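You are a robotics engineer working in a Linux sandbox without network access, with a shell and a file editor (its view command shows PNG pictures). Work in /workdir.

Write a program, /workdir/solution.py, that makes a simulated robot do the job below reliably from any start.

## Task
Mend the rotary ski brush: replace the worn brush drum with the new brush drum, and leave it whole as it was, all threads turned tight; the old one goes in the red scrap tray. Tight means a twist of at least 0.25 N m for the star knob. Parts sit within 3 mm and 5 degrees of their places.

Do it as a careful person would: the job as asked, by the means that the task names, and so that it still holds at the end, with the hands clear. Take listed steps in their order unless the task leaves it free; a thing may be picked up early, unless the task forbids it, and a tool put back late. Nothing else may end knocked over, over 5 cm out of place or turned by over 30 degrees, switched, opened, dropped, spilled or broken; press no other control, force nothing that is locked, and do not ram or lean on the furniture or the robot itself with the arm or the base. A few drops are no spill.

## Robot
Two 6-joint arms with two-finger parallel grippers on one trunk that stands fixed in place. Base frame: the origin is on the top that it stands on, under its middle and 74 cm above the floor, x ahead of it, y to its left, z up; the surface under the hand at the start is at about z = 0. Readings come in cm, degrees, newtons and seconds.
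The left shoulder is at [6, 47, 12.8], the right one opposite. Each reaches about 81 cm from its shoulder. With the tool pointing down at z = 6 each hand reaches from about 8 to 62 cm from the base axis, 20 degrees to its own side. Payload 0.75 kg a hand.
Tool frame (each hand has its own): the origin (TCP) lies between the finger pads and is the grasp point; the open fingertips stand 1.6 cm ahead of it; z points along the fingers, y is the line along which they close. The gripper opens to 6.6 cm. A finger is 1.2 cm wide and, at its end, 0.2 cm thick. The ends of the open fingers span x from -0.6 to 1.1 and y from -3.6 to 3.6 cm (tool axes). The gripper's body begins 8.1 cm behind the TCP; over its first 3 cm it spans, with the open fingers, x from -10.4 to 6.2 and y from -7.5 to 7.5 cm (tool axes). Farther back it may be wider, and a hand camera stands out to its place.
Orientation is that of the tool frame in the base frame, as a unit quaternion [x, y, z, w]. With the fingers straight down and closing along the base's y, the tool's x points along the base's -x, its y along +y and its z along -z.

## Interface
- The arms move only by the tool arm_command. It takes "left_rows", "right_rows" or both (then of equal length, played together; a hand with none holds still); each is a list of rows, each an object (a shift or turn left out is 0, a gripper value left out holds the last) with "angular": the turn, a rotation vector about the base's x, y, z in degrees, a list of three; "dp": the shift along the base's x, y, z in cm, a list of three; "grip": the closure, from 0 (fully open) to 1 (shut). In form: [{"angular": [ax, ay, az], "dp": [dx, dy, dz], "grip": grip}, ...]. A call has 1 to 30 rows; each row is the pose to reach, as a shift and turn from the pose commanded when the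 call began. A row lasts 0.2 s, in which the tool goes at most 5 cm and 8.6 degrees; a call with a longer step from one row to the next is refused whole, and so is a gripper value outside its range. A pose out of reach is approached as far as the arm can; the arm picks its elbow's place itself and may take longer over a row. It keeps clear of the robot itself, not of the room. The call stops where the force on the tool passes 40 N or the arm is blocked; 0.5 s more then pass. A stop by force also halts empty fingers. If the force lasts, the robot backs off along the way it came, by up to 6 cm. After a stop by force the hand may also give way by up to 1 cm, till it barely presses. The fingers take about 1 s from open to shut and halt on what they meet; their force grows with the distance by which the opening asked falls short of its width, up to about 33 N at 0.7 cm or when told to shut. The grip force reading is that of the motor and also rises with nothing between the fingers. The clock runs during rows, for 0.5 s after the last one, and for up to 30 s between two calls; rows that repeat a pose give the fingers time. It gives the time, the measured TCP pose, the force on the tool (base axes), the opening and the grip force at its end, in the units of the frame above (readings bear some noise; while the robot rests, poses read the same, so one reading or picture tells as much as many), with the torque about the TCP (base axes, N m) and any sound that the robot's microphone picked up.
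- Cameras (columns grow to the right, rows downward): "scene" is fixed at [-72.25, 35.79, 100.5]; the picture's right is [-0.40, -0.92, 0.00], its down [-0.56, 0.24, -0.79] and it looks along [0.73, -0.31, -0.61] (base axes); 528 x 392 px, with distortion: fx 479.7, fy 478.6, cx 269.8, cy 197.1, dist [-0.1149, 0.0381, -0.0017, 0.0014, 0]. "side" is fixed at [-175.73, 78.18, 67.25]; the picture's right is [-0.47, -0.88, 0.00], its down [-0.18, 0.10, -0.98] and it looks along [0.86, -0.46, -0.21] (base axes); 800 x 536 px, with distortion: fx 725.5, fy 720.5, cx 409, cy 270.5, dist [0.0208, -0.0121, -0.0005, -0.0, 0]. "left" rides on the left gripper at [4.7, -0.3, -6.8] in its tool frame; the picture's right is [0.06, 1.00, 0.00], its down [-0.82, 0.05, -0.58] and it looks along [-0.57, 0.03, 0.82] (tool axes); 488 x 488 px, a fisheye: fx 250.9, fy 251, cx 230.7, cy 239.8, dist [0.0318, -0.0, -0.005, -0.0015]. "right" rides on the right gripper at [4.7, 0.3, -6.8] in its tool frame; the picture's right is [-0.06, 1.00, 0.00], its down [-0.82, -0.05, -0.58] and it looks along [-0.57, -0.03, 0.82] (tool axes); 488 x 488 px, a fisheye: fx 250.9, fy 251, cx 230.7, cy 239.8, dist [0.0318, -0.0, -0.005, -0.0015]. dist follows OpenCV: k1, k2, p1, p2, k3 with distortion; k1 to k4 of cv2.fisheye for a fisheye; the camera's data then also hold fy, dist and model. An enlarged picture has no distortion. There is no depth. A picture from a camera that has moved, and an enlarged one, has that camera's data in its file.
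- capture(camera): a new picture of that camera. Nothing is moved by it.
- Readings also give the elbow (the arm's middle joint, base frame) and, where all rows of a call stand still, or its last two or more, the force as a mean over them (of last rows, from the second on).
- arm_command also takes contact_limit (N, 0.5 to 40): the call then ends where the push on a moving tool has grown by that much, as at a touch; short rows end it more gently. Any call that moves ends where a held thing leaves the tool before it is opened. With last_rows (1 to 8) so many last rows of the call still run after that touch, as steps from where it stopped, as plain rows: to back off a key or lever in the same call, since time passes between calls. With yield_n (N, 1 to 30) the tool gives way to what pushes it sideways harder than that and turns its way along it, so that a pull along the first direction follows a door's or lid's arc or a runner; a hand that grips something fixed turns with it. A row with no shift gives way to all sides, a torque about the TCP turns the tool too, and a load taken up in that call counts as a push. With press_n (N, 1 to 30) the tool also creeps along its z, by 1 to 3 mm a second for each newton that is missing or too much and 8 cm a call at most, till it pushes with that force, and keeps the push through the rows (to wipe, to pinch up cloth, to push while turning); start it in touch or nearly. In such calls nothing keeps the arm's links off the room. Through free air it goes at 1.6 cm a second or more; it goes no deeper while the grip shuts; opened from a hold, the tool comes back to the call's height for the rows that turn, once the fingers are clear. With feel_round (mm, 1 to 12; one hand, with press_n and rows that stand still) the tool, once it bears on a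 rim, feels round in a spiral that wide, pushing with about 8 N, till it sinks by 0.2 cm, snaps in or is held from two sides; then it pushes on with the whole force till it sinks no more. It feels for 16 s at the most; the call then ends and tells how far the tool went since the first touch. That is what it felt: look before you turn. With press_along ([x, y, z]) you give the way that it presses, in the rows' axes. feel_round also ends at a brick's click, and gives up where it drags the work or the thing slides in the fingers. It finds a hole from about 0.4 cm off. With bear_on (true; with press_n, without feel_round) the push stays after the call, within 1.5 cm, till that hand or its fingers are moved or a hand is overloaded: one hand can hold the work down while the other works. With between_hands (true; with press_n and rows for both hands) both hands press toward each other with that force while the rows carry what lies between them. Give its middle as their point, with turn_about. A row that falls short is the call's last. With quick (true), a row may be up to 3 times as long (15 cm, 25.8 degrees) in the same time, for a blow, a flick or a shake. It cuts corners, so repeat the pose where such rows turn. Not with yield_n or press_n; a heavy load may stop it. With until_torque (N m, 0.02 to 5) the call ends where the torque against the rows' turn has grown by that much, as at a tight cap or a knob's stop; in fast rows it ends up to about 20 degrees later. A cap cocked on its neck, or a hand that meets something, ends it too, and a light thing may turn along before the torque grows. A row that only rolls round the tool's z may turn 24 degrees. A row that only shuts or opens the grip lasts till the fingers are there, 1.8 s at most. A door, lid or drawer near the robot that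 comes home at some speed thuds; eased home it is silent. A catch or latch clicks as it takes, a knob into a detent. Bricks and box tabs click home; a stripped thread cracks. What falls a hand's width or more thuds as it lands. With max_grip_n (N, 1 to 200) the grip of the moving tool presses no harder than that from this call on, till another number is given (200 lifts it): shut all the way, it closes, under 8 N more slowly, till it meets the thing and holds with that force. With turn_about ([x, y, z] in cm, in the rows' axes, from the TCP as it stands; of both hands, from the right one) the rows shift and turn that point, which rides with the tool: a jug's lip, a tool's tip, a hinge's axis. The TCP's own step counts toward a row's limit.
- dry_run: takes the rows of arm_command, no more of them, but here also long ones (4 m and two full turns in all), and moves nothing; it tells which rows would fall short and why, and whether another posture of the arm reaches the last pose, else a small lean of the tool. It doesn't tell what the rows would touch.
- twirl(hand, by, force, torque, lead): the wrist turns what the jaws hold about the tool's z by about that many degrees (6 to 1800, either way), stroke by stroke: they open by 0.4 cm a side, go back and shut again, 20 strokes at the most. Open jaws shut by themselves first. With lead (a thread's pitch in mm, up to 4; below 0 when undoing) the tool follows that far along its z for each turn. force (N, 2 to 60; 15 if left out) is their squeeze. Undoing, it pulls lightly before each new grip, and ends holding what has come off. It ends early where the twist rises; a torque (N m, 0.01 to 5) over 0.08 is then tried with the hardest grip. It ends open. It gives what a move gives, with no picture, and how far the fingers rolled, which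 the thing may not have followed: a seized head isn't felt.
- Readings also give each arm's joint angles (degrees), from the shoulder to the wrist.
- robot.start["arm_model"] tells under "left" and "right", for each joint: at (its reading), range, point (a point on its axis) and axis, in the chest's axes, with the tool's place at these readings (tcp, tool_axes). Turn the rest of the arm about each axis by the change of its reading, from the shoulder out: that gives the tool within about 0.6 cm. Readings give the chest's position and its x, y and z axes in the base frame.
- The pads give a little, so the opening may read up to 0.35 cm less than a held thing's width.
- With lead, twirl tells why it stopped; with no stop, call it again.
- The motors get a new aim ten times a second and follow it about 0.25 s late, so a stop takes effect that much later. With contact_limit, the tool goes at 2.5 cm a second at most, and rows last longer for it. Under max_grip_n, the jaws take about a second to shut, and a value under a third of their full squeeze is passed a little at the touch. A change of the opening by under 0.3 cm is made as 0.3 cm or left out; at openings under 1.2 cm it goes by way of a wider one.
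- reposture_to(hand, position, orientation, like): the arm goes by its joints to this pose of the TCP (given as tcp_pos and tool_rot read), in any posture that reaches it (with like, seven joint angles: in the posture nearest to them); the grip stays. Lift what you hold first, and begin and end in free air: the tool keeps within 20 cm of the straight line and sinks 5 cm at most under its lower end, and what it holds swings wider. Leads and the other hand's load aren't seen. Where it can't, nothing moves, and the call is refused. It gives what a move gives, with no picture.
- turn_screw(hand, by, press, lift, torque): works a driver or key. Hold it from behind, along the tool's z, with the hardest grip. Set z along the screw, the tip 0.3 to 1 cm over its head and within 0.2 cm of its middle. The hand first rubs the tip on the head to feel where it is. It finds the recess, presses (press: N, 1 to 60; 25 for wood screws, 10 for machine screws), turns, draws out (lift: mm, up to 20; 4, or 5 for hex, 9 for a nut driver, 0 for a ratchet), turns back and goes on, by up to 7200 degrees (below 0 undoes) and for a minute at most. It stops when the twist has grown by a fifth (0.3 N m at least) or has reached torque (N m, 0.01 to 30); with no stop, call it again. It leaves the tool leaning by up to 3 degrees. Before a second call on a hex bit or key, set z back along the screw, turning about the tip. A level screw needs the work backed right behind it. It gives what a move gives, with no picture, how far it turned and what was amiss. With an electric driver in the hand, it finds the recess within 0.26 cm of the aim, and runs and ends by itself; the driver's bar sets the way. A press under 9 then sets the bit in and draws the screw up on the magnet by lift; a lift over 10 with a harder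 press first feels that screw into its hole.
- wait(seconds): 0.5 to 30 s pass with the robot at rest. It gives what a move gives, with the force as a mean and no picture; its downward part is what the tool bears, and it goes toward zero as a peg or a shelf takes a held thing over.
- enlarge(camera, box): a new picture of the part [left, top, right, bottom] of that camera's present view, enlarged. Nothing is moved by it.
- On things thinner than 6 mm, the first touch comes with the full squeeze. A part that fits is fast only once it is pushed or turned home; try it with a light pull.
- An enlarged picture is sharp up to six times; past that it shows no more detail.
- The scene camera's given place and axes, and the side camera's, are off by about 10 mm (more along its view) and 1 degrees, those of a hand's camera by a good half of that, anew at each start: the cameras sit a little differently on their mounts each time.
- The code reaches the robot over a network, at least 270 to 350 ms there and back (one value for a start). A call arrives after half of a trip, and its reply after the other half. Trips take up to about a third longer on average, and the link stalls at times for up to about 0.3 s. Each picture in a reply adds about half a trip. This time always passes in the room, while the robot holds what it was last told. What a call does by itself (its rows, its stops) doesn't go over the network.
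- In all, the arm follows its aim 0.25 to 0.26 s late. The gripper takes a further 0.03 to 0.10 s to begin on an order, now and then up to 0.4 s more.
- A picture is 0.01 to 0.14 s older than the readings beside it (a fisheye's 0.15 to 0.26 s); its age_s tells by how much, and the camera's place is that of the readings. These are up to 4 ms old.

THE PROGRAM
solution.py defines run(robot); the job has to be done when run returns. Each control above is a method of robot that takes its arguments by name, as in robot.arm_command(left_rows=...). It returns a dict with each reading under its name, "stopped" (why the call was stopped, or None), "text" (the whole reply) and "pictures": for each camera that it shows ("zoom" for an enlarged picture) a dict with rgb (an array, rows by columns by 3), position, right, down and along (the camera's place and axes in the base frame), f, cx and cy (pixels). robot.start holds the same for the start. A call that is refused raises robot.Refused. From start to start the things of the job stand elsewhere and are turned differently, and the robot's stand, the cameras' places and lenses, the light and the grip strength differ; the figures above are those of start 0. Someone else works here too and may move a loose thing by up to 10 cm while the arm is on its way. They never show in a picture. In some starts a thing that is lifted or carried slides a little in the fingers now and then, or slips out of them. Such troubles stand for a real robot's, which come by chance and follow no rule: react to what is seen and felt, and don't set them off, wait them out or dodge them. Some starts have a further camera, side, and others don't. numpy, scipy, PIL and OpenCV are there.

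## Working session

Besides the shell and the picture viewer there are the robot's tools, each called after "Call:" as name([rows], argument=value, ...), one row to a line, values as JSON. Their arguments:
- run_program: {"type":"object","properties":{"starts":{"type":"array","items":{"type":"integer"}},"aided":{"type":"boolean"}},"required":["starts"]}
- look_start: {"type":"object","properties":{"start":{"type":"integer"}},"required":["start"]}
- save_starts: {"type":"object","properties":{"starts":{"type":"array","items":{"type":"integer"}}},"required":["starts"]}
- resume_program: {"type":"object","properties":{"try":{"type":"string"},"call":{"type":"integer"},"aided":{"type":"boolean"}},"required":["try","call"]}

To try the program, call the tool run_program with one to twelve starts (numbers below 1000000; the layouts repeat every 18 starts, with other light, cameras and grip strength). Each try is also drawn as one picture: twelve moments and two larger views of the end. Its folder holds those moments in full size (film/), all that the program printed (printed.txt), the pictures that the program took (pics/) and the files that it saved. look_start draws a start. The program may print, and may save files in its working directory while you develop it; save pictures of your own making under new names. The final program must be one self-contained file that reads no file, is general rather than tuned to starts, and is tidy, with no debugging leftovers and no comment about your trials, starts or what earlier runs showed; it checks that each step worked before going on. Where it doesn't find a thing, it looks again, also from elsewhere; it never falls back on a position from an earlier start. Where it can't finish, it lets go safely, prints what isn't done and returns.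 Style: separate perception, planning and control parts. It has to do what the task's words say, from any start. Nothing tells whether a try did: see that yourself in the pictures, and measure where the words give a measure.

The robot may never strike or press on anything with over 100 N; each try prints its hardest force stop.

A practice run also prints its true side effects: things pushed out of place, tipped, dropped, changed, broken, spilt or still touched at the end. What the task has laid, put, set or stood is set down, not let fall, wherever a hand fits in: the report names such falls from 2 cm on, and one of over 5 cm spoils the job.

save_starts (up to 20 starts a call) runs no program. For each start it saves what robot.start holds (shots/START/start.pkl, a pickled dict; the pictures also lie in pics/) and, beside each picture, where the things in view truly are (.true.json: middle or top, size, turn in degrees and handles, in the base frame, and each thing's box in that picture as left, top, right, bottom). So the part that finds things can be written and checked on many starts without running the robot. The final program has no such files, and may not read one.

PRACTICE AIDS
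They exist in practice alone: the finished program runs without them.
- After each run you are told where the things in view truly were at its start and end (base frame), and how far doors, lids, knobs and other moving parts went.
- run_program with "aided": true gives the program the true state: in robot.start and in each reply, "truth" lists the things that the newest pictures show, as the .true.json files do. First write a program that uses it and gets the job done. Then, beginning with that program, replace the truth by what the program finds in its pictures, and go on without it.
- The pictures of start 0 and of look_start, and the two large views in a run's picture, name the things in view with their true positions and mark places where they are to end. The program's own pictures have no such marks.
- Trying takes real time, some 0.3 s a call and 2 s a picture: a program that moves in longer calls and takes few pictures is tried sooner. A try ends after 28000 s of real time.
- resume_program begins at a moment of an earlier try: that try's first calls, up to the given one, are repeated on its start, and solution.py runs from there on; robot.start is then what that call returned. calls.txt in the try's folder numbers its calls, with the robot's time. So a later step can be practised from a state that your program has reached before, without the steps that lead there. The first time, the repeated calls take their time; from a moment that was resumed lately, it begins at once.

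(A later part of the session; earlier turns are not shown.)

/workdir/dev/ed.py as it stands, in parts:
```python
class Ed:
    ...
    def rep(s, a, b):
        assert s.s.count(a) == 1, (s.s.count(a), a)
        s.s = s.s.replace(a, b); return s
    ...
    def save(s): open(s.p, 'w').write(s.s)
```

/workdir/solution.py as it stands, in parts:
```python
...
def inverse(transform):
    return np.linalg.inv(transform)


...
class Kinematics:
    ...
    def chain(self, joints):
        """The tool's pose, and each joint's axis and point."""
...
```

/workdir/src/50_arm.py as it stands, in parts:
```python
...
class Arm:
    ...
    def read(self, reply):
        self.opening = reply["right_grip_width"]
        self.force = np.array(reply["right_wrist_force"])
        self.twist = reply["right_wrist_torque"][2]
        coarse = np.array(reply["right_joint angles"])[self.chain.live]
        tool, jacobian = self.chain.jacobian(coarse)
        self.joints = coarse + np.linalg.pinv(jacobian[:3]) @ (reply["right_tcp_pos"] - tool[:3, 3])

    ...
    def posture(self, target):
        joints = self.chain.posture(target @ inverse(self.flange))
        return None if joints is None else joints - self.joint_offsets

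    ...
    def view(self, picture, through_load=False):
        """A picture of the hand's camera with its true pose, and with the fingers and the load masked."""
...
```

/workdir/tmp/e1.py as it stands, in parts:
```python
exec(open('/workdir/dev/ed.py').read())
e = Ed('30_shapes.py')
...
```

```bash
cd /workdir && cat src/50_arm.py && cat dev/ed.py
```

```text
# =============================================================================
# Control: the arm and its camera
# =============================================================================

WIDTH_LEEWAY = 0.75                                           # how far a held part may read from its width
LIGHT_PULL = 9.0                                              # N as read: over the friction, under the stand's weight
JOINT_SLACK = np.array([0.25, 0.4, 0.5, 0.18, 0.12, 0.22])    # how far friction makes a joint trail its aim
USUAL_SAG = np.array([0, -0.5, -0.5, 0, 0.05, 0])             # how far weight does
JOINT_SCATTER = 0.17                                          # and how unevenly it comes to rest
SHOULDER_RANGE = (-66, 76)                                    # past this the first joint takes the arm into the trunk


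class Arm:
    """The right arm. All poses that it takes and gives are true ones, as far as it is calibrated."""

    def __init__(self, robot):
        self.robot = robot
        self.chain = Kinematics(robot.start)
        self.shoulder = self.chain.points[0]
        self.lowest, self.highest = np.r_[[SHOULDER_RANGE], self.chain.range[1:]].T
        self.joint_offsets = np.zeros(6)
        self.flange = np.eye(4)
        self.load = None                # the part in the jaws
        self.hold = np.eye(4)           # its pose in the tool's axes
        self.read(robot.start)
        self.sag = USUAL_SAG.copy()
        self.sag_doubt = np.full(6, 0.1)
        self.aim = self.joints + self.sag
        self.goal = self.pose
        self.lens = View(robot.start["pictures"]["right"])
        self.stated_mount = inverse(self.chain.forward(self.joints)) @ self.lens.stated
        self.mount = self.stated_mount

    def read(self, reply):
        self.opening = reply["right_grip_width"]
        self.force = np.array(reply["right_wrist_force"])
        self.twist = reply["right_wrist_torque"][2]
        coarse = np.array(reply["right_joint angles"])[self.chain.live]
        tool, jacobian = self.chain.jacobian(coarse)
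        self.joints = coarse + np.linalg.pinv(jacobian[:3]) @ (reply["right_tcp_pos"] - tool[:3, 3])

    def pose_at(self, joints):
        return self.chain.forward(joints + self.joint_offsets) @ self.flange

    @property
    def pose(self):
        return self.pose_at(self.joints)

    @property
    def height(self):
        return self.pose[2, 3]

    def posture(self, target):
        joints = self.chain.posture(target @ inverse(self.flange))
        return None if joints is None else joints - self.joint_offsets

    def within_limits(self, joints):
        return np.clip(joints, self.lowest + 0.8, self.highest - 0.8)

    def joint_path(self, poses):
        path = [self.joints + self.joint_offsets]
        for target in poses:
            path.append(self.chain.solve(target @ inverse(self.flange), path[-1]))
            if path[-1] is None:
                raise Mishap("a pose is out of the arm's reach")
        return np.array(path) - self.joint_offsets

    def sweep(self, origin, target):
        """Poses on the way from origin (left out) to target on which all joints turn evenly."""
        first, last = self.posture(origin), self.posture(target)
        if first is None or last is None:
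            raise Mishap("a pose is out of the arm's reach")
        first, last = self.within_limits([first, last])
        way = [self.pose_at(joints) for joints in np.linspace(first, last, 11)]
        steps = np.array([gap(b, a) for a, b in zip(way, way[1:])]).reshape(-1, 2, 3)
        count = int(np.ceil(10 * (np.linalg.norm(steps, axis=2) / (4, 7)).max() + 1e-6))
        return [self.pose_at(joints) for joints in np.linspace(first, last, count + 1)[1:]]

    def rows(self, stated_poses):
        origin = self.chain.forward(self.aim)
        return [{"dp": way[:3].tolist(), "angular": way[3:].tolist()} for way in (gap(p, origin) for p in stated_poses)]

    def can_take(self, target, run_up):
        """Whether the arm would come to this pose, and a little nearer, without meeting itself.
        It comes from above, and the last bit along its fingers."""
        nearer = moved(target, -0.3 * heading(yaw_toward(target[:3, 3] - self.shoulder)))
        before = nearer @ pose(-run_up * UP)
        high = [at_height(end, max(20, end[2, 3])) for end in (self.pose, before)]
        way = self.within_limits(self.joint_path([high[0], *self.sweep(*high)[::3], high[1], before, nearer])[1:])
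        reply = self.robot.dry_run(right_rows=self.rows(self.chain.forward(joints + self.sag) for joints in way))
        return "would fall short" not in reply["text"]

    def play(self, aims, opening=None):
        """Sets the jaws, then takes the joints' aims through the given ones. Tells whether nothing stopped it."""
        steps = [self.chain.forward(self.aim)]
        for aim in aims:
            steps += line(steps[-1], self.chain.forward(aim), 4.8, 8.4)
        steps = steps[opening is None:]
        stopped = False
        while steps and not stopped:
            batch, steps = steps[:30], steps[30:]
            rows = self.rows(batch)
            if opening is not None:
                rows[0]["grip"] = 1 - min(opening, FULL_OPENING) / FULL_OPENING
            reply = self.robot.arm_command(right_rows=rows)
            self.read(reply)
            self.aim = self.chain.solve(batch[-1], self.joints)
            stopped = bool(reply["stopped"]) or "out of reach" in reply["text"]
        if stopped:
            self.read(self.robot.wait(seconds=1.0))
            self.start_afresh()
        if self.load and self.opening < self.load.width - WIDTH_LEEWAY:
            part, self.load = self.load, None
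            raise Mishap(f"the {part.name} slipped out of the fingers")
        return not stopped

    def start_afresh(self):
        """After a call that ended early, the arm is told to stay where it is."""
        self.aim = self.joints.copy()
        self.sag_doubt += 0.1

    def follow(self, poses, opening=None, free=True):
        """Goes through poses, aiming each joint ahead by as much as it trails.
        From a move through free air it learns how far the joints sag."""
        path = self.within_limits(self.joint_path(poses))
        lead = np.clip(self.aim - self.joints - self.sag, -JOINT_SLACK, JOINT_SLACK)
        aims = []
        for before, after in zip(path, path[1:]):
            share = np.clip(np.abs(after - before) / 0.2, 0, 1)
            lead = lead + share * (np.sign(after - before) * JOINT_SLACK - lead)
            aims.append(after + self.sag + lead)
        self.goal = poses[-1]
        self.sag_doubt += 0.002 + (0.006 * np.ptp(path[:, 1:5], axis=0).max()) ** 2
        if not self.play(aims, opening):
            raise Mishap("the arm was stopped on its way")
        if free:
            telling = np.abs(path[-1] - path[max(-3, -len(path))]) > 0.4
            gain = telling * self.sag_doubt / (self.sag_doubt + JOINT_SCATTER ** 2)
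            self.sag += gain * (path[-1] - self.joints)
            self.sag_doubt *= 1 - gain

    def go(self, target, opening=None, free=True):
        self.follow(line(self.pose, target), opening, free)

    def settle(self, target):
        """Comes down to target till the hand is right over its place."""
        for _ in range(3):
            self.go(moved(target, 0.8 * UP))
            self.go(target)
            if apart(self.pose, target) < 0.12:
                break

    def lower(self, poses):
        """Goes down through poses, one at a time, till it meets something. Tells whether it did."""
        usual = np.clip(self.height - self.goal[2, 3], -0.15, 0.1)
        for target in poses:
            if target[2, 3] < self.height:
                self.follow([target], free=False)
                lag = self.height - target[2, 3]
                if lag > usual + 0.28:
                    return True
                usual += 0.4 * (lag - usual)
        return False

    def ease(self):
        """Stops pressing or pulling."""
        self.go(at_height(self.goal, self.height), free=False)

    def rises(self):
        """Pulls lightly on what the jaws hold. Tells whether that came along; if not, it eases off."""
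        start = self.height
        for lift in np.arange(0.3, 2, 0.25):
            self.go(at_height(self.goal, start + lift), free=False)
            if -self.force[2] > LIGHT_PULL:
                break
            if self.height > start + 0.7:
                return True
        self.go(at_height(self.goal, start), free=False)
        return False

    def feel_for_hole(self):
        self.read(self.robot.arm_command(right_rows=[{}] * 3, press_n=6, press_along=[0, 0, -1], feel_round=5))
        self.start_afresh()
        self.goal = at_height(self.goal, self.height)

    def grip(self, opening):
        self.play([], opening)

    def view(self, picture, through_load=False):
        """A picture of the hand's camera with its true pose, and with the fingers and the load masked."""
        view = View(picture)
        view.joints = self.chain.posture(view.stated @ inverse(self.stated_mount))
        view.tool = self.pose_at(view.joints)
        view.camera = view.tool @ self.mount
        for side in (1, -1):
            view.hide(apply(view.tool, (np.array(FINGER_CORNERS) + (0, self.opening / 2, 0)) * (1, side, 1)))
        if self.load and not through_load:
            view.hide(apply(view.tool @ self.hold, self.load.hull))
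        return view

    def look(self):
        return self.view(self.robot.capture(camera="right")["pictures"]["right"])

    def look_at(self, point, radius, through_load=False):
        """An enlarged picture of the hand's camera that takes in a ball of this radius about point."""
        self.lens.camera = self.pose @ self.mount
        size = np.array(self.lens.rgb.shape[1::-1])
        angle = np.arctan(radius / np.linalg.norm(point - self.lens.camera[:3, 3]))
        half = np.clip(self.lens.picture["f"] * angle, size.min() / 12, size.min() / 2)
        centre = np.clip(self.lens.project(point), half, size - half)
        box = [int(round(v)) for v in (*(centre - half), *(centre + half))]
        return self.view(self.robot.enlarge(camera="right", box=box)["pictures"]["zoom"], through_load)


class Ed:
    def __init__(s, p): s.p = '/workdir/src/' + p if '/' not in p else p; s.s = open(s.p).read()
    def rep(s, a, b):
        assert s.s.count(a) == 1, (s.s.count(a), a)
        s.s = s.s.replace(a, b); return s
    def between(s, a, b, new):
        i = s.s.index(a); j = s.s.index(b, i); s.s = s.s[:i] + new + s.s[j:]; return s
    def save(s): open(s.p, 'w').write(s.s)
```

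```bash
cd /workdir && sed -n 125,215p solution.py && grep -n "except" -A6 solution.py | head -150
```

```text
    return rotation(azimuth * UP) @ rotation([0, lean + 180, 0])


def line(origin, target, step=2.5, turn_step=7.0):
    """Poses on the straight way from origin (left out) to target."""
    way = gap(target, origin)
    count = int(np.ceil(max(np.linalg.norm(way[:3]) / step, np.linalg.norm(way[3:]) / turn_step, 1)))
    return [moved(origin, way[:3] * k / count, way[3:] * k / count) for k in range(1, count + 1)]


class Kinematics:
    """The right arm's chain, from the model that the robot gives."""

    def __init__(self, start):
        model = start["arm_model"]["right"]
        chest = np.array(start["chest position"])
        self.live = [k for k, axis in enumerate(model["axis"]) if any(axis)]
        self.zero = np.array(model["at"])[self.live]
        self.range = np.array(model["range"])[self.live]
        self.axes = np.array(model["axis"])[self.live]
        self.axes /= np.linalg.norm(self.axes, axis=1, keepdims=True)
        self.points = np.array(model["point"])[self.live] + chest
        tool_axes = Rotation.from_matrix(np.array(model["tool_axes"]).T).as_matrix()
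        self.tool = pose(np.array(model["tcp"]) + chest, tool_axes)

    def chain(self, joints):
        """The tool's pose, and each joint's axis and point."""
        link = np.eye(4)
        axes, points = [], []
        turns = rotation(self.axes * (joints - self.zero)[:, None])
        for axis, point, turn in zip(self.axes, self.points, turns):
            axes.append(link[:3, :3] @ axis)
            points.append(link[:3, :3] @ point + link[:3, 3])
            link = link @ pose(point - turn @ point, turn)
        return link @ self.tool, np.array(axes), np.array(points)

    def forward(self, joints):
        return self.chain(joints)[0]

    def jacobian(self, joints):
        tool, axes, points = self.chain(joints)
        return tool, np.vstack([np.radians(np.cross(axes, tool[:3, 3] - points)).T, axes.T])

    def solve(self, target, joints):
        """The joint angles near the given ones that reach target, or None."""
        joints = np.array(joints, float)
        for _ in range(30):
            tool, jacobian = self.jacobian(joints)
            error = gap(target, tool)
            if np.abs(error).max() < 1e-3:
                return joints
            step = np.linalg.solve(jacobian.T @ jacobian + 1e-6 * np.eye(6), jacobian.T @ error)
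            joints += step * min(1.0, 25.0 / np.abs(step).max())
        return None

    def posture(self, target):
        """The joint angles that reach target with the elbow up and the wrist bent down, or None."""
        wrist = apply(target @ inverse(self.tool), self.points[4]) - self.points[0]
        joints = np.array([yaw_toward(wrist), 0, 90, 0, 90, 0])
        straight = self.forward(joints)
        tilt = Rotation.align_vectors([target[:3, 2]], [straight[:3, 2]])[0].as_matrix()
        joints[5] = yaw_of((tilt @ straight[:3, :3]).T @ target[:3, :3]) * np.sign(self.axes[5] @ self.tool[:3, 2])
        joints = self.solve(target, joints)
        return None if joints is None else wrap(joints)


# =============================================================================
# Perception: pictures and the fitting of outlines to them
# =============================================================================

FAINT_EDGE = 0.015              # change of log colour per pixel, over the grain, at which an edge counts half


class View:
    """A picture with its lens and the pose of its camera."""

    def __init__(self, picture, camera=None):
        self.picture = picture
        self.rgb = picture["rgb"]
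        axes = np.array([picture["right"], picture["down"], picture["along"]]).T
        self.stated = pose(picture["position"], Rotation.from_matrix(axes).as_matrix())
        self.camera = self.stated if camera is None else camera
        self.tone = cv2.GaussianBlur(np.log(self.rgb.astype(np.float32) + 12), (0, 0), 0.9)
        self.hidden = np.zeros(self.rgb.shape[:2], bool)

    def pixels(self, points):
        """Where points, given in the camera's own axes, fall in the picture."""
        lens = self.picture
        x, y, z = np.moveaxis(points, -1, 0)
        if lens.get("model") == "fisheye":
            radius = np.hypot(x, y) + 1e-9
1453:            except NoRoom:
1454-                continue
1455-            self.travel(viewpoint)
1456-            view = self.close_up(max(forms, key=lambda form: form.radius), place, leeway["reach"])
1457-            form, seen = identify(view, forms, place, **leeway)
1458-            if seen is not None:
1459-                return form, seen
--
1649:        except NoRoom:
1650-            self.rearrange(part)
1651-            raise
1652-        self.grasp(part, self.table.places[part], tool)
1653-
1654-    def stand_up(self, part):
1655-        """Sets a part on its foot if it has fallen over. That may take more than one go."""
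--
2021:            except Exception as trouble:        # a mishap, a refused call or anything unforeseen
2022-                print(f"Trouble: {trouble}")
2023-                self.planner.unlucky.append(self.planner.latest)
2024-        return False
2025-
2026-    def withdraw(self):
2027-        """Sets down whatever is held and takes the hand up and away."""
```

```bash
cd /workdir && python3 - <<'EOF'
exec(open('/workdir/dev/ed.py').read())
Ed('50_arm.py').rep(
'''        view.joints = self.chain.posture(view.stated @ inverse(self.stated_mount))
''',
'''        joints = self.chain.posture(view.stated @ inverse(self.stated_mount))
        view.joints = self.joints if joints is None else joints
''').rep(
'''            stopped = bool(reply["stopped"]) or "out of reach" in reply["text"]
''',
'''            stopped = bool(reply["stopped"]) or "out of reach" in reply["text"] or self.aim is None
''').save()
EOF
cat src/*.py > solution.py && python3 dev/lint.py solution.py; python3 -c "import solution" && diff solution.py old/solution_0220.py; cp solution.py old/solution_0356.py; sed -n 955,965p solution.py; ls runs | tail -3; for s in 510012 521029 532046 543063 554080 565097 576114 587131 598148 609165 620182 631199; do echo -n "$s:$((s%18)) "; ls -d runs/*start$s* 2>/dev/null; done
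```

```text
undefined set()
unused {'run'}
unused attrs set()
1281c1281
<             stopped = bool(reply["stopped"]) or "out of reach" in reply["text"] or self.aim is None
---
>             stopped = bool(reply["stopped"]) or "out of reach" in reply["text"]
1365,1366c1365
<         joints = self.chain.posture(view.stated @ inverse(self.stated_mount))
<         view.joints = self.joints if joints is None else joints
---
>         view.joints = self.chain.posture(view.stated @ inverse(self.stated_mount))
        return room

    def freedom(self, tool):
        """How many degrees the joints stay from their limits in this pose."""
        joints = self.arm.posture(tool)
        return -np.inf if joints is None else min(*(joints - self.arm.lowest), *(self.arm.highest - joints))

    def outward(self, place):
        return yaw_toward(place[:3, 3] - self.arm.shoulder)

    def comfort(self, tool, ignore=(), opening=FULL_OPENING):
062_start399159
062_start410176
062_start421193
510012:0 521029:1 532046:2 543063:3 554080:4 565097:5 576114:6 587131:7 598148:8 609165:9 620182:10 631199:11 
```

Call:
run_program(starts=[510024,521041,532058,543075,554092,565109,576109,587127,598145,609163,620181,631199])

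```text
start 510024: the program ran to its end; ended at 1132 s after 566 calls; force stops 0; side effects: none; picture: runs/063_start510024/film.png
truly, at the start (base frame, cm): new brush drum middle [28.7, -13.3, 3.5], turned 94.0 degrees; clamp disc middle [10.6, -16.3, 10.4], turned -45.0 degrees; dust guard middle [11.5, -15.4, 7.8], turned -45.0 degrees; star knob middle [10.6, -16.3, 13.5], turned -45.0 degrees; worn brush drum middle [10.6, -16.3, 6.3], turned -45.0 degrees; scrap top [33.2, -28.0, 0.4], turned -155.0 degrees; red scrap tray middle [33.2, -28.0, 1.5], turned -155.0 degrees; brush stand middle [10.6, -16.3, 6.6], turned -45.0 degrees
truly, at the end (base frame, cm): new brush drum middle [10.6, -16.3, 6.3], turned -105.0 degrees; clamp disc middle [10.7, -16.2, 10.4], turned -49.0 degrees; dust guard middle [11.5, -15.4, 7.8], turned -45.0 degrees; star knob middle [10.6, -16.3, 13.5], turned -65.0 degrees; worn brush drum middle [33.4, -28.1, 3.9], turned -76.0 degrees; scrap top [33.2, -28.0, 0.4], turned -155.0 degrees; red scrap tray middle [33.2, -28.0, 1.5], turned -155.0 degrees
Trouble: the new drum slipped out of the fingers
Trouble: the star knob sits badly in the fingers
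The star knob is tight: it took a twist of 0.47 N m.
The brush is mended.

start 521041: the program ran to its end; ended at 958 s after 477 calls; force stops 0; side effects: none; picture: runs/063_start521041/film.png
truly, at the start (base frame, cm): new brush drum middle [47.9, -27.9, 3.5], turned 111.0 degrees; clamp disc middle [10.6, -16.3, 10.4], turned -45.0 degrees; dust guard middle [11.5, -15.4, 7.8], turned -45.0 degrees; star knob middle [10.6, -16.3, 13.5], turned -45.0 degrees; worn brush drum middle [10.6, -16.3, 6.3], turned -45.0 degrees; scrap top [23.4, -30.3, 0.4], turned -27.0 degrees; red scrap tray middle [23.4, -30.3, 1.5], turned -27.0 degrees; brush stand middle [10.6, -16.3, 6.6], turned -45.0 degrees; leaflet middle [53.7, -2.5, 13.3], turned -46.0 degrees
truly, at the end (base frame, cm): new brush drum middle [10.6, -16.3, 6.3], turned -165.0 degrees; clamp disc middle [10.7, -16.3, 10.4], turned -45.0 degrees; dust guard middle [11.4, -15.4, 7.8], turned -45.0 degrees; star knob middle [10.6, -16.3, 13.5], turned -11.0 degrees; worn brush drum middle [23.6, -30.5, 3.9], turned -133.0 degrees; scrap top [23.4, -30.2, 0.4], turned -27.0 degrees; red scrap tray middle [23.4, -30.2, 1.5], turned -27.0 degrees
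The star knob is tight: it took a twist of 0.44 N m.
The brush is mended.

start 532058: the program ran to its end; ended at 1084 s after 544 calls; force stops 0; side effects: none; picture: runs/063_start532058/film.png
truly, at the start (base frame, cm): new brush drum middle [21.9, -6.1, 3.5], turned 61.0 degrees; clamp disc middle [10.6, -16.3, 10.4], turned -45.0 degrees; dust guard middle [11.5, -15.4, 7.8], turned -45.0 degrees; star knob middle [10.6, -16.3, 13.5], turned -45.0 degrees; worn brush drum middle [10.6, -16.3, 6.3], turned -45.0 degrees; scrap top [25.4, -32.7, 0.4], turned 122.0 degrees; red scrap tray middle [25.4, -32.7, 1.5], turned 122.0 degrees
truly, at the end (base frame, cm): new brush drum middle [10.6, -16.2, 6.3], turned 134.0 degrees; clamp disc middle [10.6, -16.2, 10.4], turned -45.0 degrees; dust guard middle [11.4, -15.3, 7.8], turned -45.0 degrees; star knob middle [10.6, -16.3, 13.5], turned 168.0 degrees; worn brush drum middle [25.5, -32.8, 3.9], turned -86.0 degrees; scrap top [25.4, -32.7, 0.4], turned 122.0 degrees; red scrap tray middle [25.4, -32.7, 1.5], turned 122.0 degrees; leaflet middle [57.7, -8.8, 13.3], turned -47.0 degrees
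Trouble: the star knob slipped out of the fingers
The star knob is tight: it took a twist of 0.50 N m.
The brush is mended.

start 543075: the program ran to its end; ended at 1057 s after 520 calls; force stops 0; side effects: none; picture: runs/063_start543075/film.png
truly, at the start (base frame, cm): new brush drum middle [33.0, -26.3, 3.5], turned -31.0 degrees; clamp disc middle [7.1, -12.7, 10.4], turned -45.0 degrees; dust guard middle [7.9, -11.9, 7.8], turned -45.0 degrees; star knob middle [7.1, -12.7, 13.5], turned -45.0 degrees; worn brush drum middle [7.1, -12.7, 6.3], turned -45.0 degrees; scrap top [20.5, -33.1, 0.4], turned -32.0 degrees; red scrap tray middle [20.5, -33.1, 1.5], turned -32.0 degrees
truly, at the end (base frame, cm): new brush drum middle [7.1, -12.7, 6.3], turned 15.0 degrees; clamp disc middle [7.0, -12.8, 10.4], turned -51.0 degrees; dust guard middle [7.9, -11.8, 7.8], turned -45.0 degrees; star knob middle [7.1, -12.7, 13.5], turned -16.0 degrees; worn brush drum middle [20.8, -33.3, 3.9], turned -76.0 degrees; scrap top [20.5, -33.1, 0.4], turned -32.0 degrees; red scrap tray middle [20.5, -33.1, 1.5], turned -32.0 degrees
Trouble: the stand is not seen where it was
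The star knob is tight: it took a twist of 0.43 N m.
The brush is mended.

start 554092: the program ran to its end; ended at 1069 s after 510 calls; force stops 0; side effects: none; picture: runs/063_start554092/film.png
truly, at the start (base frame, cm): new brush drum middle [6.1, -32.8, 3.5], turned -57.0 degrees; clamp disc middle [7.1, -12.7, 10.4], turned -45.0 degrees; dust guard middle [7.9, -11.9, 7.8], turned -45.0 degrees; star knob middle [7.1, -12.7, 13.5], turned -45.0 degrees; worn brush drum middle [7.1, -12.7, 6.3], turned -45.0 degrees; scrap top [26.9, -20.0, 0.4], turned -141.0 degrees; red scrap tray middle [26.9, -20.0, 1.5], turned -141.0 degrees
truly, at the end (base frame, cm): new brush drum middle [6.9, -12.8, 6.3], turned -104.0 degrees; clamp disc middle [6.9, -12.8, 10.4], turned -47.0 degrees; dust guard middle [7.8, -11.9, 7.8], turned -44.0 degrees; star knob middle [7.0, -12.7, 13.5], turned -19.0 degrees; worn brush drum middle [26.8, -19.7, 3.9], turned -65.0 degrees; scrap top [26.9, -20.0, 0.4], turned -141.0 degrees; red scrap tray middle [26.9, -20.0, 1.5], turned -141.0 degrees
Trouble: the dust guard slipped out of the fingers
The star knob is tight: it took a twist of 0.49 N m.
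The brush is mended.

start 565109: the program ran to its end; ended at 977 s after 486 calls; force stops 0; side effects: none; picture: runs/063_start565109/film.png
truly, at the start (base frame, cm): new brush drum middle [27.2, -15.3, 3.5], turned 5.0 degrees; clamp disc middle [10.6, -16.3, 10.4], turned -45.0 degrees; dust guard middle [11.5, -15.4, 7.8], turned -45.0 degrees; star knob middle [10.6, -16.3, 13.5], turned -45.0 degrees; worn brush drum middle [10.6, -16.3, 6.3], turned -45.0 degrees; scrap top [27.0, -37.8, 0.4], turned 24.0 degrees; red scrap tray middle [27.0, -37.8, 1.5], turned 24.0 degrees
truly, at the end (base frame, cm): new brush drum middle [10.6, -16.3, 6.3], turned 75.0 degrees; clamp disc middle [10.7, -16.3, 10.4], turned -46.0 degrees; dust guard middle [11.4, -15.5, 7.8], turned -44.0 degrees; star knob middle [10.6, -16.3, 13.5], turned -25.0 degrees; worn brush drum middle [27.2, -37.8, 3.9], turned -84.0 degrees; scrap top [27.0, -37.8, 0.4], turned 24.0 degrees; red scrap tray middle [27.0, -37.8, 1.5], turned 24.0 degrees
The star knob is tight: it took a twist of 0.49 N m.
The brush is mended.

start 576109: the program ran to its end; ended at 1016 s after 475 calls; force stops 0; side effects: none; picture: runs/063_start576109/film.png
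truly, at the start (base frame, cm): new brush drum middle [32.2, -25.2, 3.5], turned 38.0 degrees; clamp disc middle [7.1, -12.7, 10.4], turned -45.0 degrees; dust guard middle [7.9, -11.9, 7.8], turned -45.0 degrees; star knob middle [7.1, -12.7, 13.5], turned -45.0 degrees; worn brush drum middle [7.1, -12.7, 6.3], turned -45.0 degrees; scrap top [19.6, -33.8, 0.4], turned -115.0 degrees; red scrap tray middle [19.6, -33.8, 1.5], turned -115.0 degrees
truly, at the end (base frame, cm): new brush drum middle [7.0, -12.7, 6.3], turned 135.0 degrees; clamp disc middle [7.0, -12.7, 10.4], turned -41.0 degrees; dust guard middle [8.0, -11.8, 7.8], turned -45.0 degrees; star knob middle [7.1, -12.7, 13.5], turned -14.0 degrees; worn brush drum middle [19.7, -33.5, 3.9], turned -75.0 degrees; scrap top [19.6, -33.8, 0.4], turned -115.0 degrees; red scrap tray middle [19.6, -33.8, 1.5], turned -115.0 degrees
The star knob is tight: it took a twist of 0.44 N m.
The brush is mended.

start 587127: the program ran to its end; ended at 954 s after 492 calls; force stops 0; side effects: none; picture: runs/063_start587127/film.png
truly, at the start (base frame, cm): new brush drum middle [16.2, -36.3, 3.5], turned 112.0 degrees; clamp disc middle [3.5, -16.3, 10.4], turned -45.0 degrees; dust guard middle [4.4, -15.4, 7.8], turned -45.0 degrees; star knob middle [3.5, -16.3, 13.5], turned -45.0 degrees; worn brush drum middle [3.5, -16.3, 6.3], turned -45.0 degrees; scrap top [24.4, -24.6, 0.4], turned 66.0 degrees; red scrap tray middle [24.4, -24.6, 1.5], turned 66.0 degrees
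truly, at the end (base frame, cm): new brush drum middle [3.5, -16.3, 6.3], turned 75.0 degrees; clamp disc middle [3.5, -16.3, 10.4], turned -61.0 degrees; dust guard middle [4.4, -15.4, 7.8], turned -44.0 degrees; star knob middle [3.5, -16.3, 13.5], turned -17.0 degrees; worn brush drum middle [24.5, -24.8, 3.9], turned -65.0 degrees; scrap top [24.4, -24.6, 0.4], turned 66.0 degrees; red scrap tray middle [24.4, -24.6, 1.5], turned 66.0 degrees; leaflet middle [41.3, -4.0, 13.3], turned -38.0 degrees
The star knob is tight: it took a twist of 0.47 N m.
The brush is mended.

start 598145: the program ran to its end; ended at 936 s after 492 calls; force stops 0; side effects: none; picture: runs/063_start598145/film.png
truly, at the start (base frame, cm): new brush drum middle [25.4, -36.1, 3.5], turned 178.0 degrees; clamp disc middle [10.6, -16.3, 10.4], turned -45.0 degrees; dust guard middle [11.5, -15.4, 7.8], turned -45.0 degrees; star knob middle [10.6, -16.3, 13.5], turned -45.0 degrees; worn brush drum middle [10.6, -16.3, 6.3], turned -45.0 degrees; scrap top [32.5, -18.4, 0.4], turned 20.0 degrees; red scrap tray middle [32.5, -18.4, 1.5], turned 20.0 degrees; brush stand middle [10.6, -16.3, 6.6], turned -45.0 degrees
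truly, at the end (base frame, cm): new brush drum middle [10.6, -16.2, 6.3], turned -105.0 degrees; clamp disc middle [10.6, -16.3, 10.4], turned -46.0 degrees; dust guard middle [11.5, -15.3, 7.8], turned -45.0 degrees; star knob middle [10.6, -16.3, 13.5], turned -65.0 degrees; worn brush drum middle [32.6, -18.6, 3.9], turned -74.0 degrees; scrap top [32.5, -18.4, 0.4], turned 20.0 degrees; red scrap tray middle [32.5, -18.4, 1.5], turned 20.0 degrees
The star knob is tight: it took a twist of 0.45 N m.
The brush is mended.

start 609163: the program ran to its end; ended at 947 s after 477 calls; force stops 0; side effects: none; picture: runs/063_start609163/film.png
truly, at the start (base frame, cm): new brush drum middle [15.4, -35.8, 3.5], turned 41.0 degrees; clamp disc middle [10.6, -16.3, 10.4], turned -45.0 degrees; dust guard middle [11.5, -15.4, 7.8], turned -45.0 degrees; star knob middle [10.6, -16.3, 13.5], turned -45.0 degrees; worn brush drum middle [10.6, -16.3, 6.3], turned -45.0 degrees; scrap top [33.3, -10.6, 0.4], turned -18.0 degrees; brush stand middle [10.6, -16.3, 6.6], turned -45.0 degrees
truly, at the end (base frame, cm): new brush drum middle [10.6, -16.3, 6.3], turned 16.0 degrees; clamp disc middle [10.5, -16.2, 10.4], turned -46.0 degrees; dust guard middle [11.4, -15.4, 7.8], turned -44.0 degrees; star knob middle [10.6, -16.3, 13.5], turned -70.0 degrees; worn brush drum middle [33.3, -10.3, 3.9], turned -125.0 degrees; scrap top [33.3, -10.6, 0.4], turned -18.0 degrees; red scrap tray middle [33.3, -10.6, 1.5], turned -18.0 degrees
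The star knob is tight: it took a twist of 0.53 N m.
The brush is mended.

start 620181: the program ran to its end; ended at 1003 s after 486 calls; force stops 0; side effects: none; picture: runs/063_start620181/film.png
truly, at the start (base frame, cm): new brush drum middle [46.7, -31.5, 3.5], turned 107.0 degrees; clamp disc middle [10.6, -16.3, 10.4], turned -45.0 degrees; dust guard middle [11.5, -15.4, 7.8], turned -45.0 degrees; star knob middle [10.6, -16.3, 13.5], turned -45.0 degrees; worn brush drum middle [10.6, -16.3, 6.3], turned -45.0 degrees; scrap top [33.0, -19.4, 0.4], turned 17.0 degrees; red scrap tray middle [33.0, -19.4, 1.5], turned 17.0 degrees; brush stand middle [10.6, -16.3, 6.6], turned -45.0 degrees
truly, at the end (base frame, cm): new brush drum middle [10.6, -16.2, 6.3], turned -165.0 degrees; clamp disc middle [10.6, -16.2, 10.4], turned -35.0 degrees; dust guard middle [11.5, -15.3, 7.8], turned -45.0 degrees; star knob middle [10.6, -16.3, 13.5], turned -67.0 degrees; worn brush drum middle [33.1, -19.5, 3.9], turned -115.0 degrees; scrap top [33.0, -19.4, 0.4], turned 17.0 degrees; red scrap tray middle [33.0, -19.4, 1.5], turned 17.0 degrees
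The star knob is tight: it took a twist of 0.48 N m.
The brush is mended.

start 631199: the program ran to its end; ended at 1120 s after 575 calls; force stops 0; side effects: none; picture: runs/063_start631199/film.png
truly, at the start (base frame, cm): new brush drum middle [40.0, -30.8, 3.5], turned 134.0 degrees; clamp disc middle [3.5, -16.3, 10.4], turned -45.0 degrees; dust guard middle [4.4, -15.4, 7.8], turned -45.0 degrees; star knob middle [3.5, -16.3, 13.5], turned -45.0 degrees; worn brush drum middle [3.5, -16.3, 6.3], turned -45.0 degrees; scrap top [21.9, -27.8, 0.4], turned 92.0 degrees; red scrap tray middle [21.9, -27.8, 1.5], turned 92.0 degrees; leaflet middle [50.4, -10.2, 13.3], turned -43.0 degrees
truly, at the end (base frame, cm): new brush drum middle [3.5, -16.2, 6.3], turned -166.0 degrees; clamp disc middle [3.6, -16.2, 10.4], turned -44.0 degrees; dust guard middle [4.4, -15.3, 7.8], turned -45.0 degrees; star knob middle [3.5, -16.3, 13.5], turned 49.0 degrees; worn brush drum middle [21.9, -27.8, 3.9], turned -75.0 degrees; scrap top [21.9, -27.8, 0.4], turned 92.0 degrees; red scrap tray middle [21.9, -27.8, 1.5], turned 92.0 degrees; leaflet middle [50.4, -10.2, 13.3], turned -43.0 degrees
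Trouble: the star knob slipped out of the fingers
The star knob is tight: it took a twist of 0.44 N m.
The brush is mended.
```

View /workdir/runs/063_start510024/film.png

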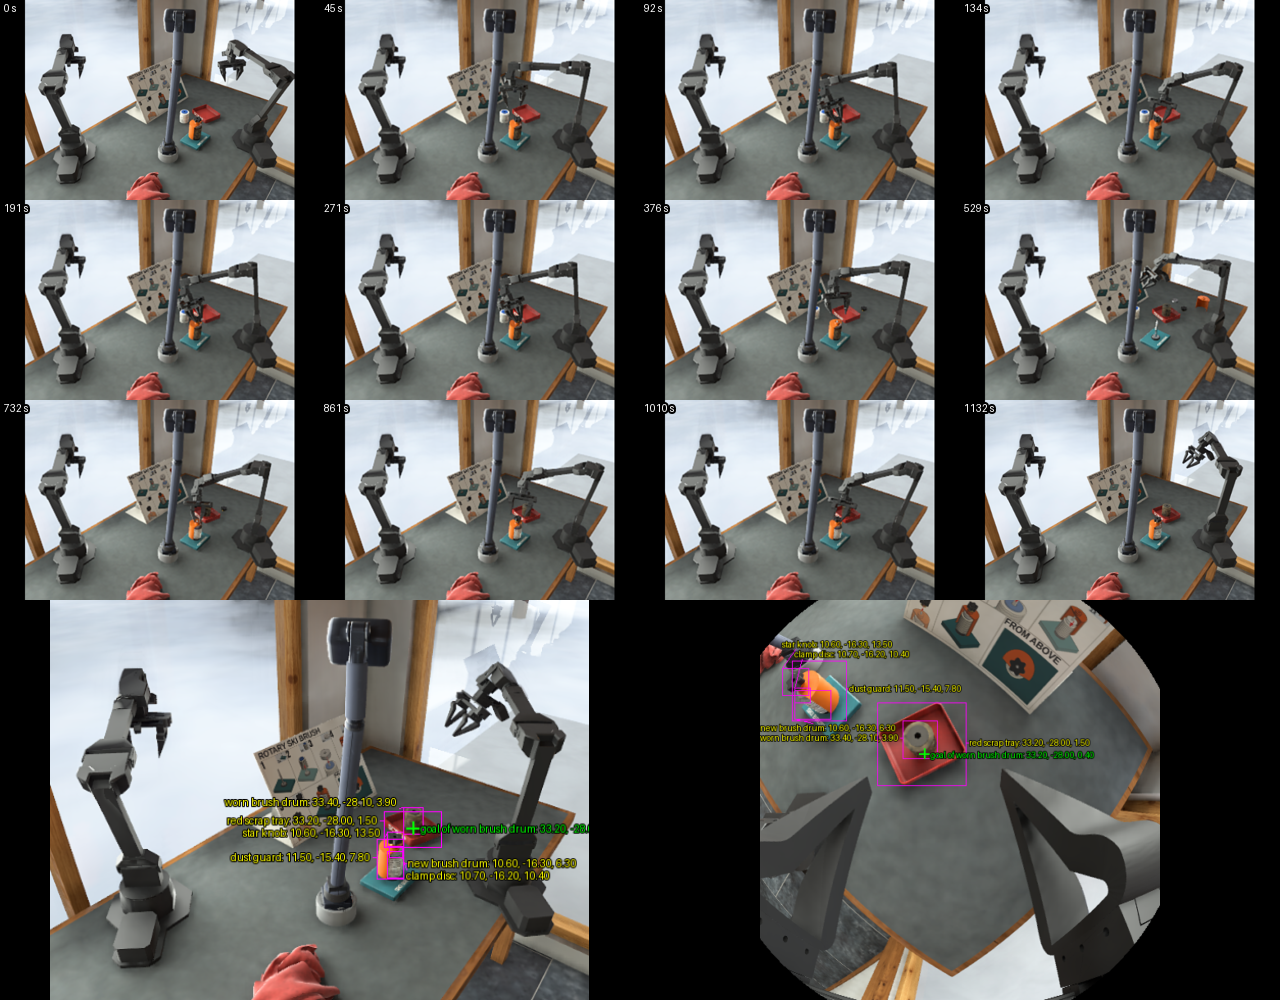

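View /workdir/runs/063_start554092/film.png

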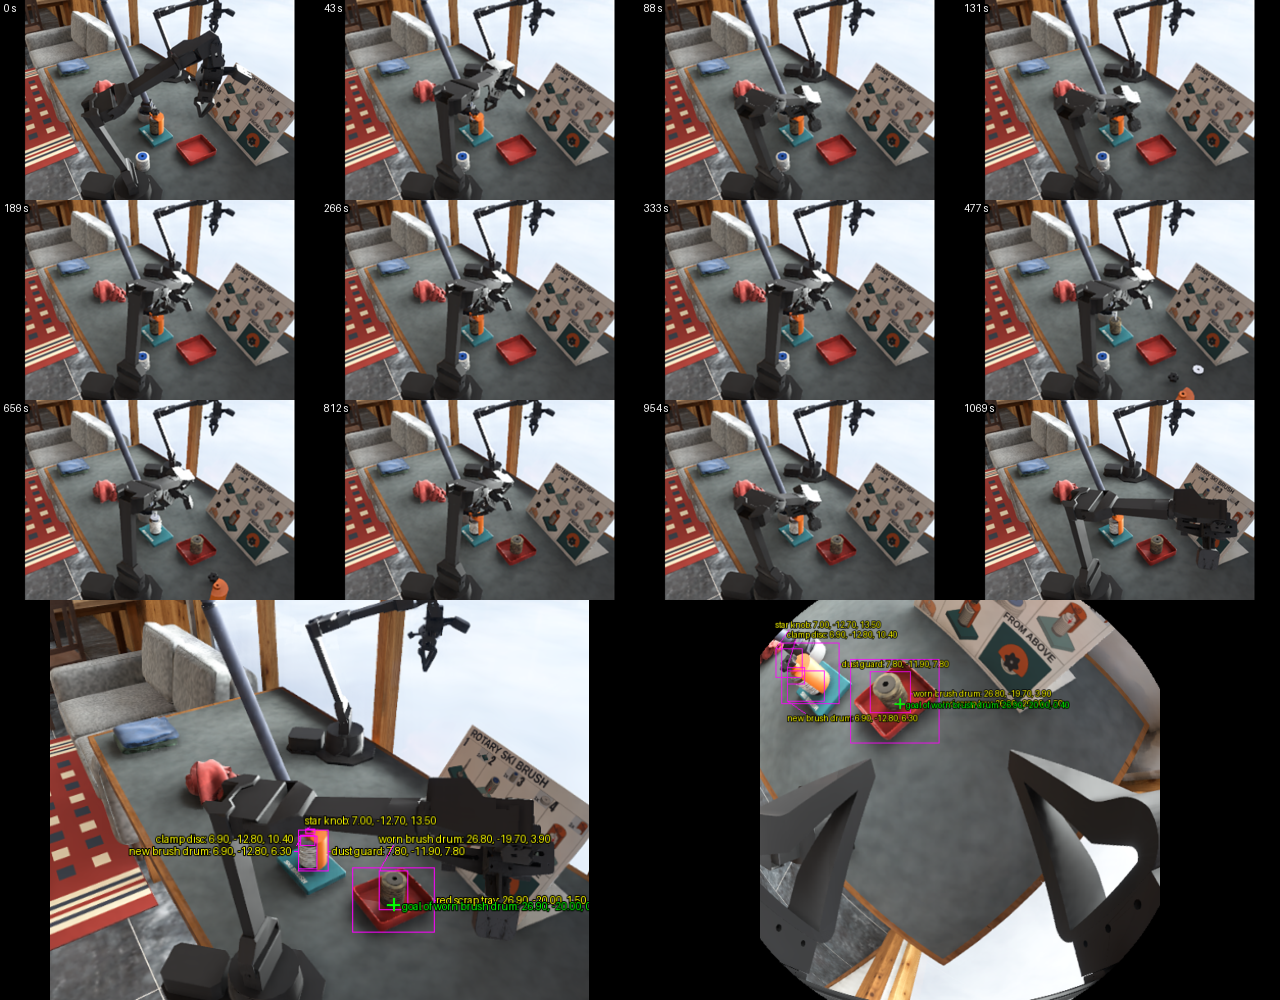

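```bash
cd /workdir && cmp solution.py old/solution_0356.py && echo same && for d in runs/063_*; do echo "$d: $(grep -c Trouble $d/printed.txt) troubles; $(tail -2 $d/printed.txt | tr '\n' ' ')"; done; grep -n "open(\|pickle\|truth\|imwrite\|np.load\|np.save" solution.py; ls runs/063_start510024 runs/063_start510024/film
```

```text
same
runs/063_start510024: 2 troubles; The star knob is tight: it took a twist of 0.47 N m. The brush is mended. 
runs/063_start521041: 0 troubles; The star knob is tight: it took a twist of 0.44 N m. The brush is mended. 
runs/063_start532058: 1 troubles; The star knob is tight: it took a twist of 0.50 N m. The brush is mended. 
runs/063_start543075: 1 troubles; The star knob is tight: it took a twist of 0.43 N m. The brush is mended. 
runs/063_start554092: 1 troubles; The star knob is tight: it took a twist of 0.49 N m. The brush is mended. 
runs/063_start565109: 0 troubles; The star knob is tight: it took a twist of 0.49 N m. The brush is mended. 
runs/063_start576109: 0 troubles; The star knob is tight: it took a twist of 0.44 N m. The brush is mended. 
runs/063_start587127: 0 troubles; The star knob is tight: it took a twist of 0.47 N m. The brush is mended. 
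runs/063_start598145: 0 troubles; The star knob is tight: it took a twist of 0.45 N m. The brush is mended. 
runs/063_start609163: 0 troubles; The star knob is tight: it took a twist of 0.53 N m. The brush is mended. 
runs/063_start620181: 0 troubles; The star knob is tight: it took a twist of 0.48 N m. The brush is mended. 
runs/063_start631199: 1 troubles; The star knob is tight: it took a twist of 0.44 N m. The brush is mended. 
runs/063_start510024:
calls.txt
film
film.png
pics
printed.txt
solution.py

runs/063_start510024/film:
00_0s.png
01_45s.png
02_92s.png
03_134s.png
04_191s.png
05_271s.png
06_376s.png
07_529s.png
08_732s.png
09_861s.png
10_1010s.png
11_1132s.png
```

```bash
cd /workdir && python3 - <<'EOF'
import glob
from PIL import Image, ImageDraw
ds=[d for d in sorted(glob.glob('runs/063_*')) if d[-6:] not in ('510024','554092')]
W,H=528,392
out=Image.new('RGB',(W*4,H*3))
for k,d in enumerate(ds):
    im=Image.open(sorted(glob.glob(d+'/film/*.png'))[-1]).convert('RGB').resize((W,H))
    ImageDraw.Draw(im).text((5,5),d[-6:],fill=(255,0,255))
    out.paste(im,(W*(k%4),H*(k//4)))
out.save('dev/ends_063.png')
EOF
```

```text
(no output)
```

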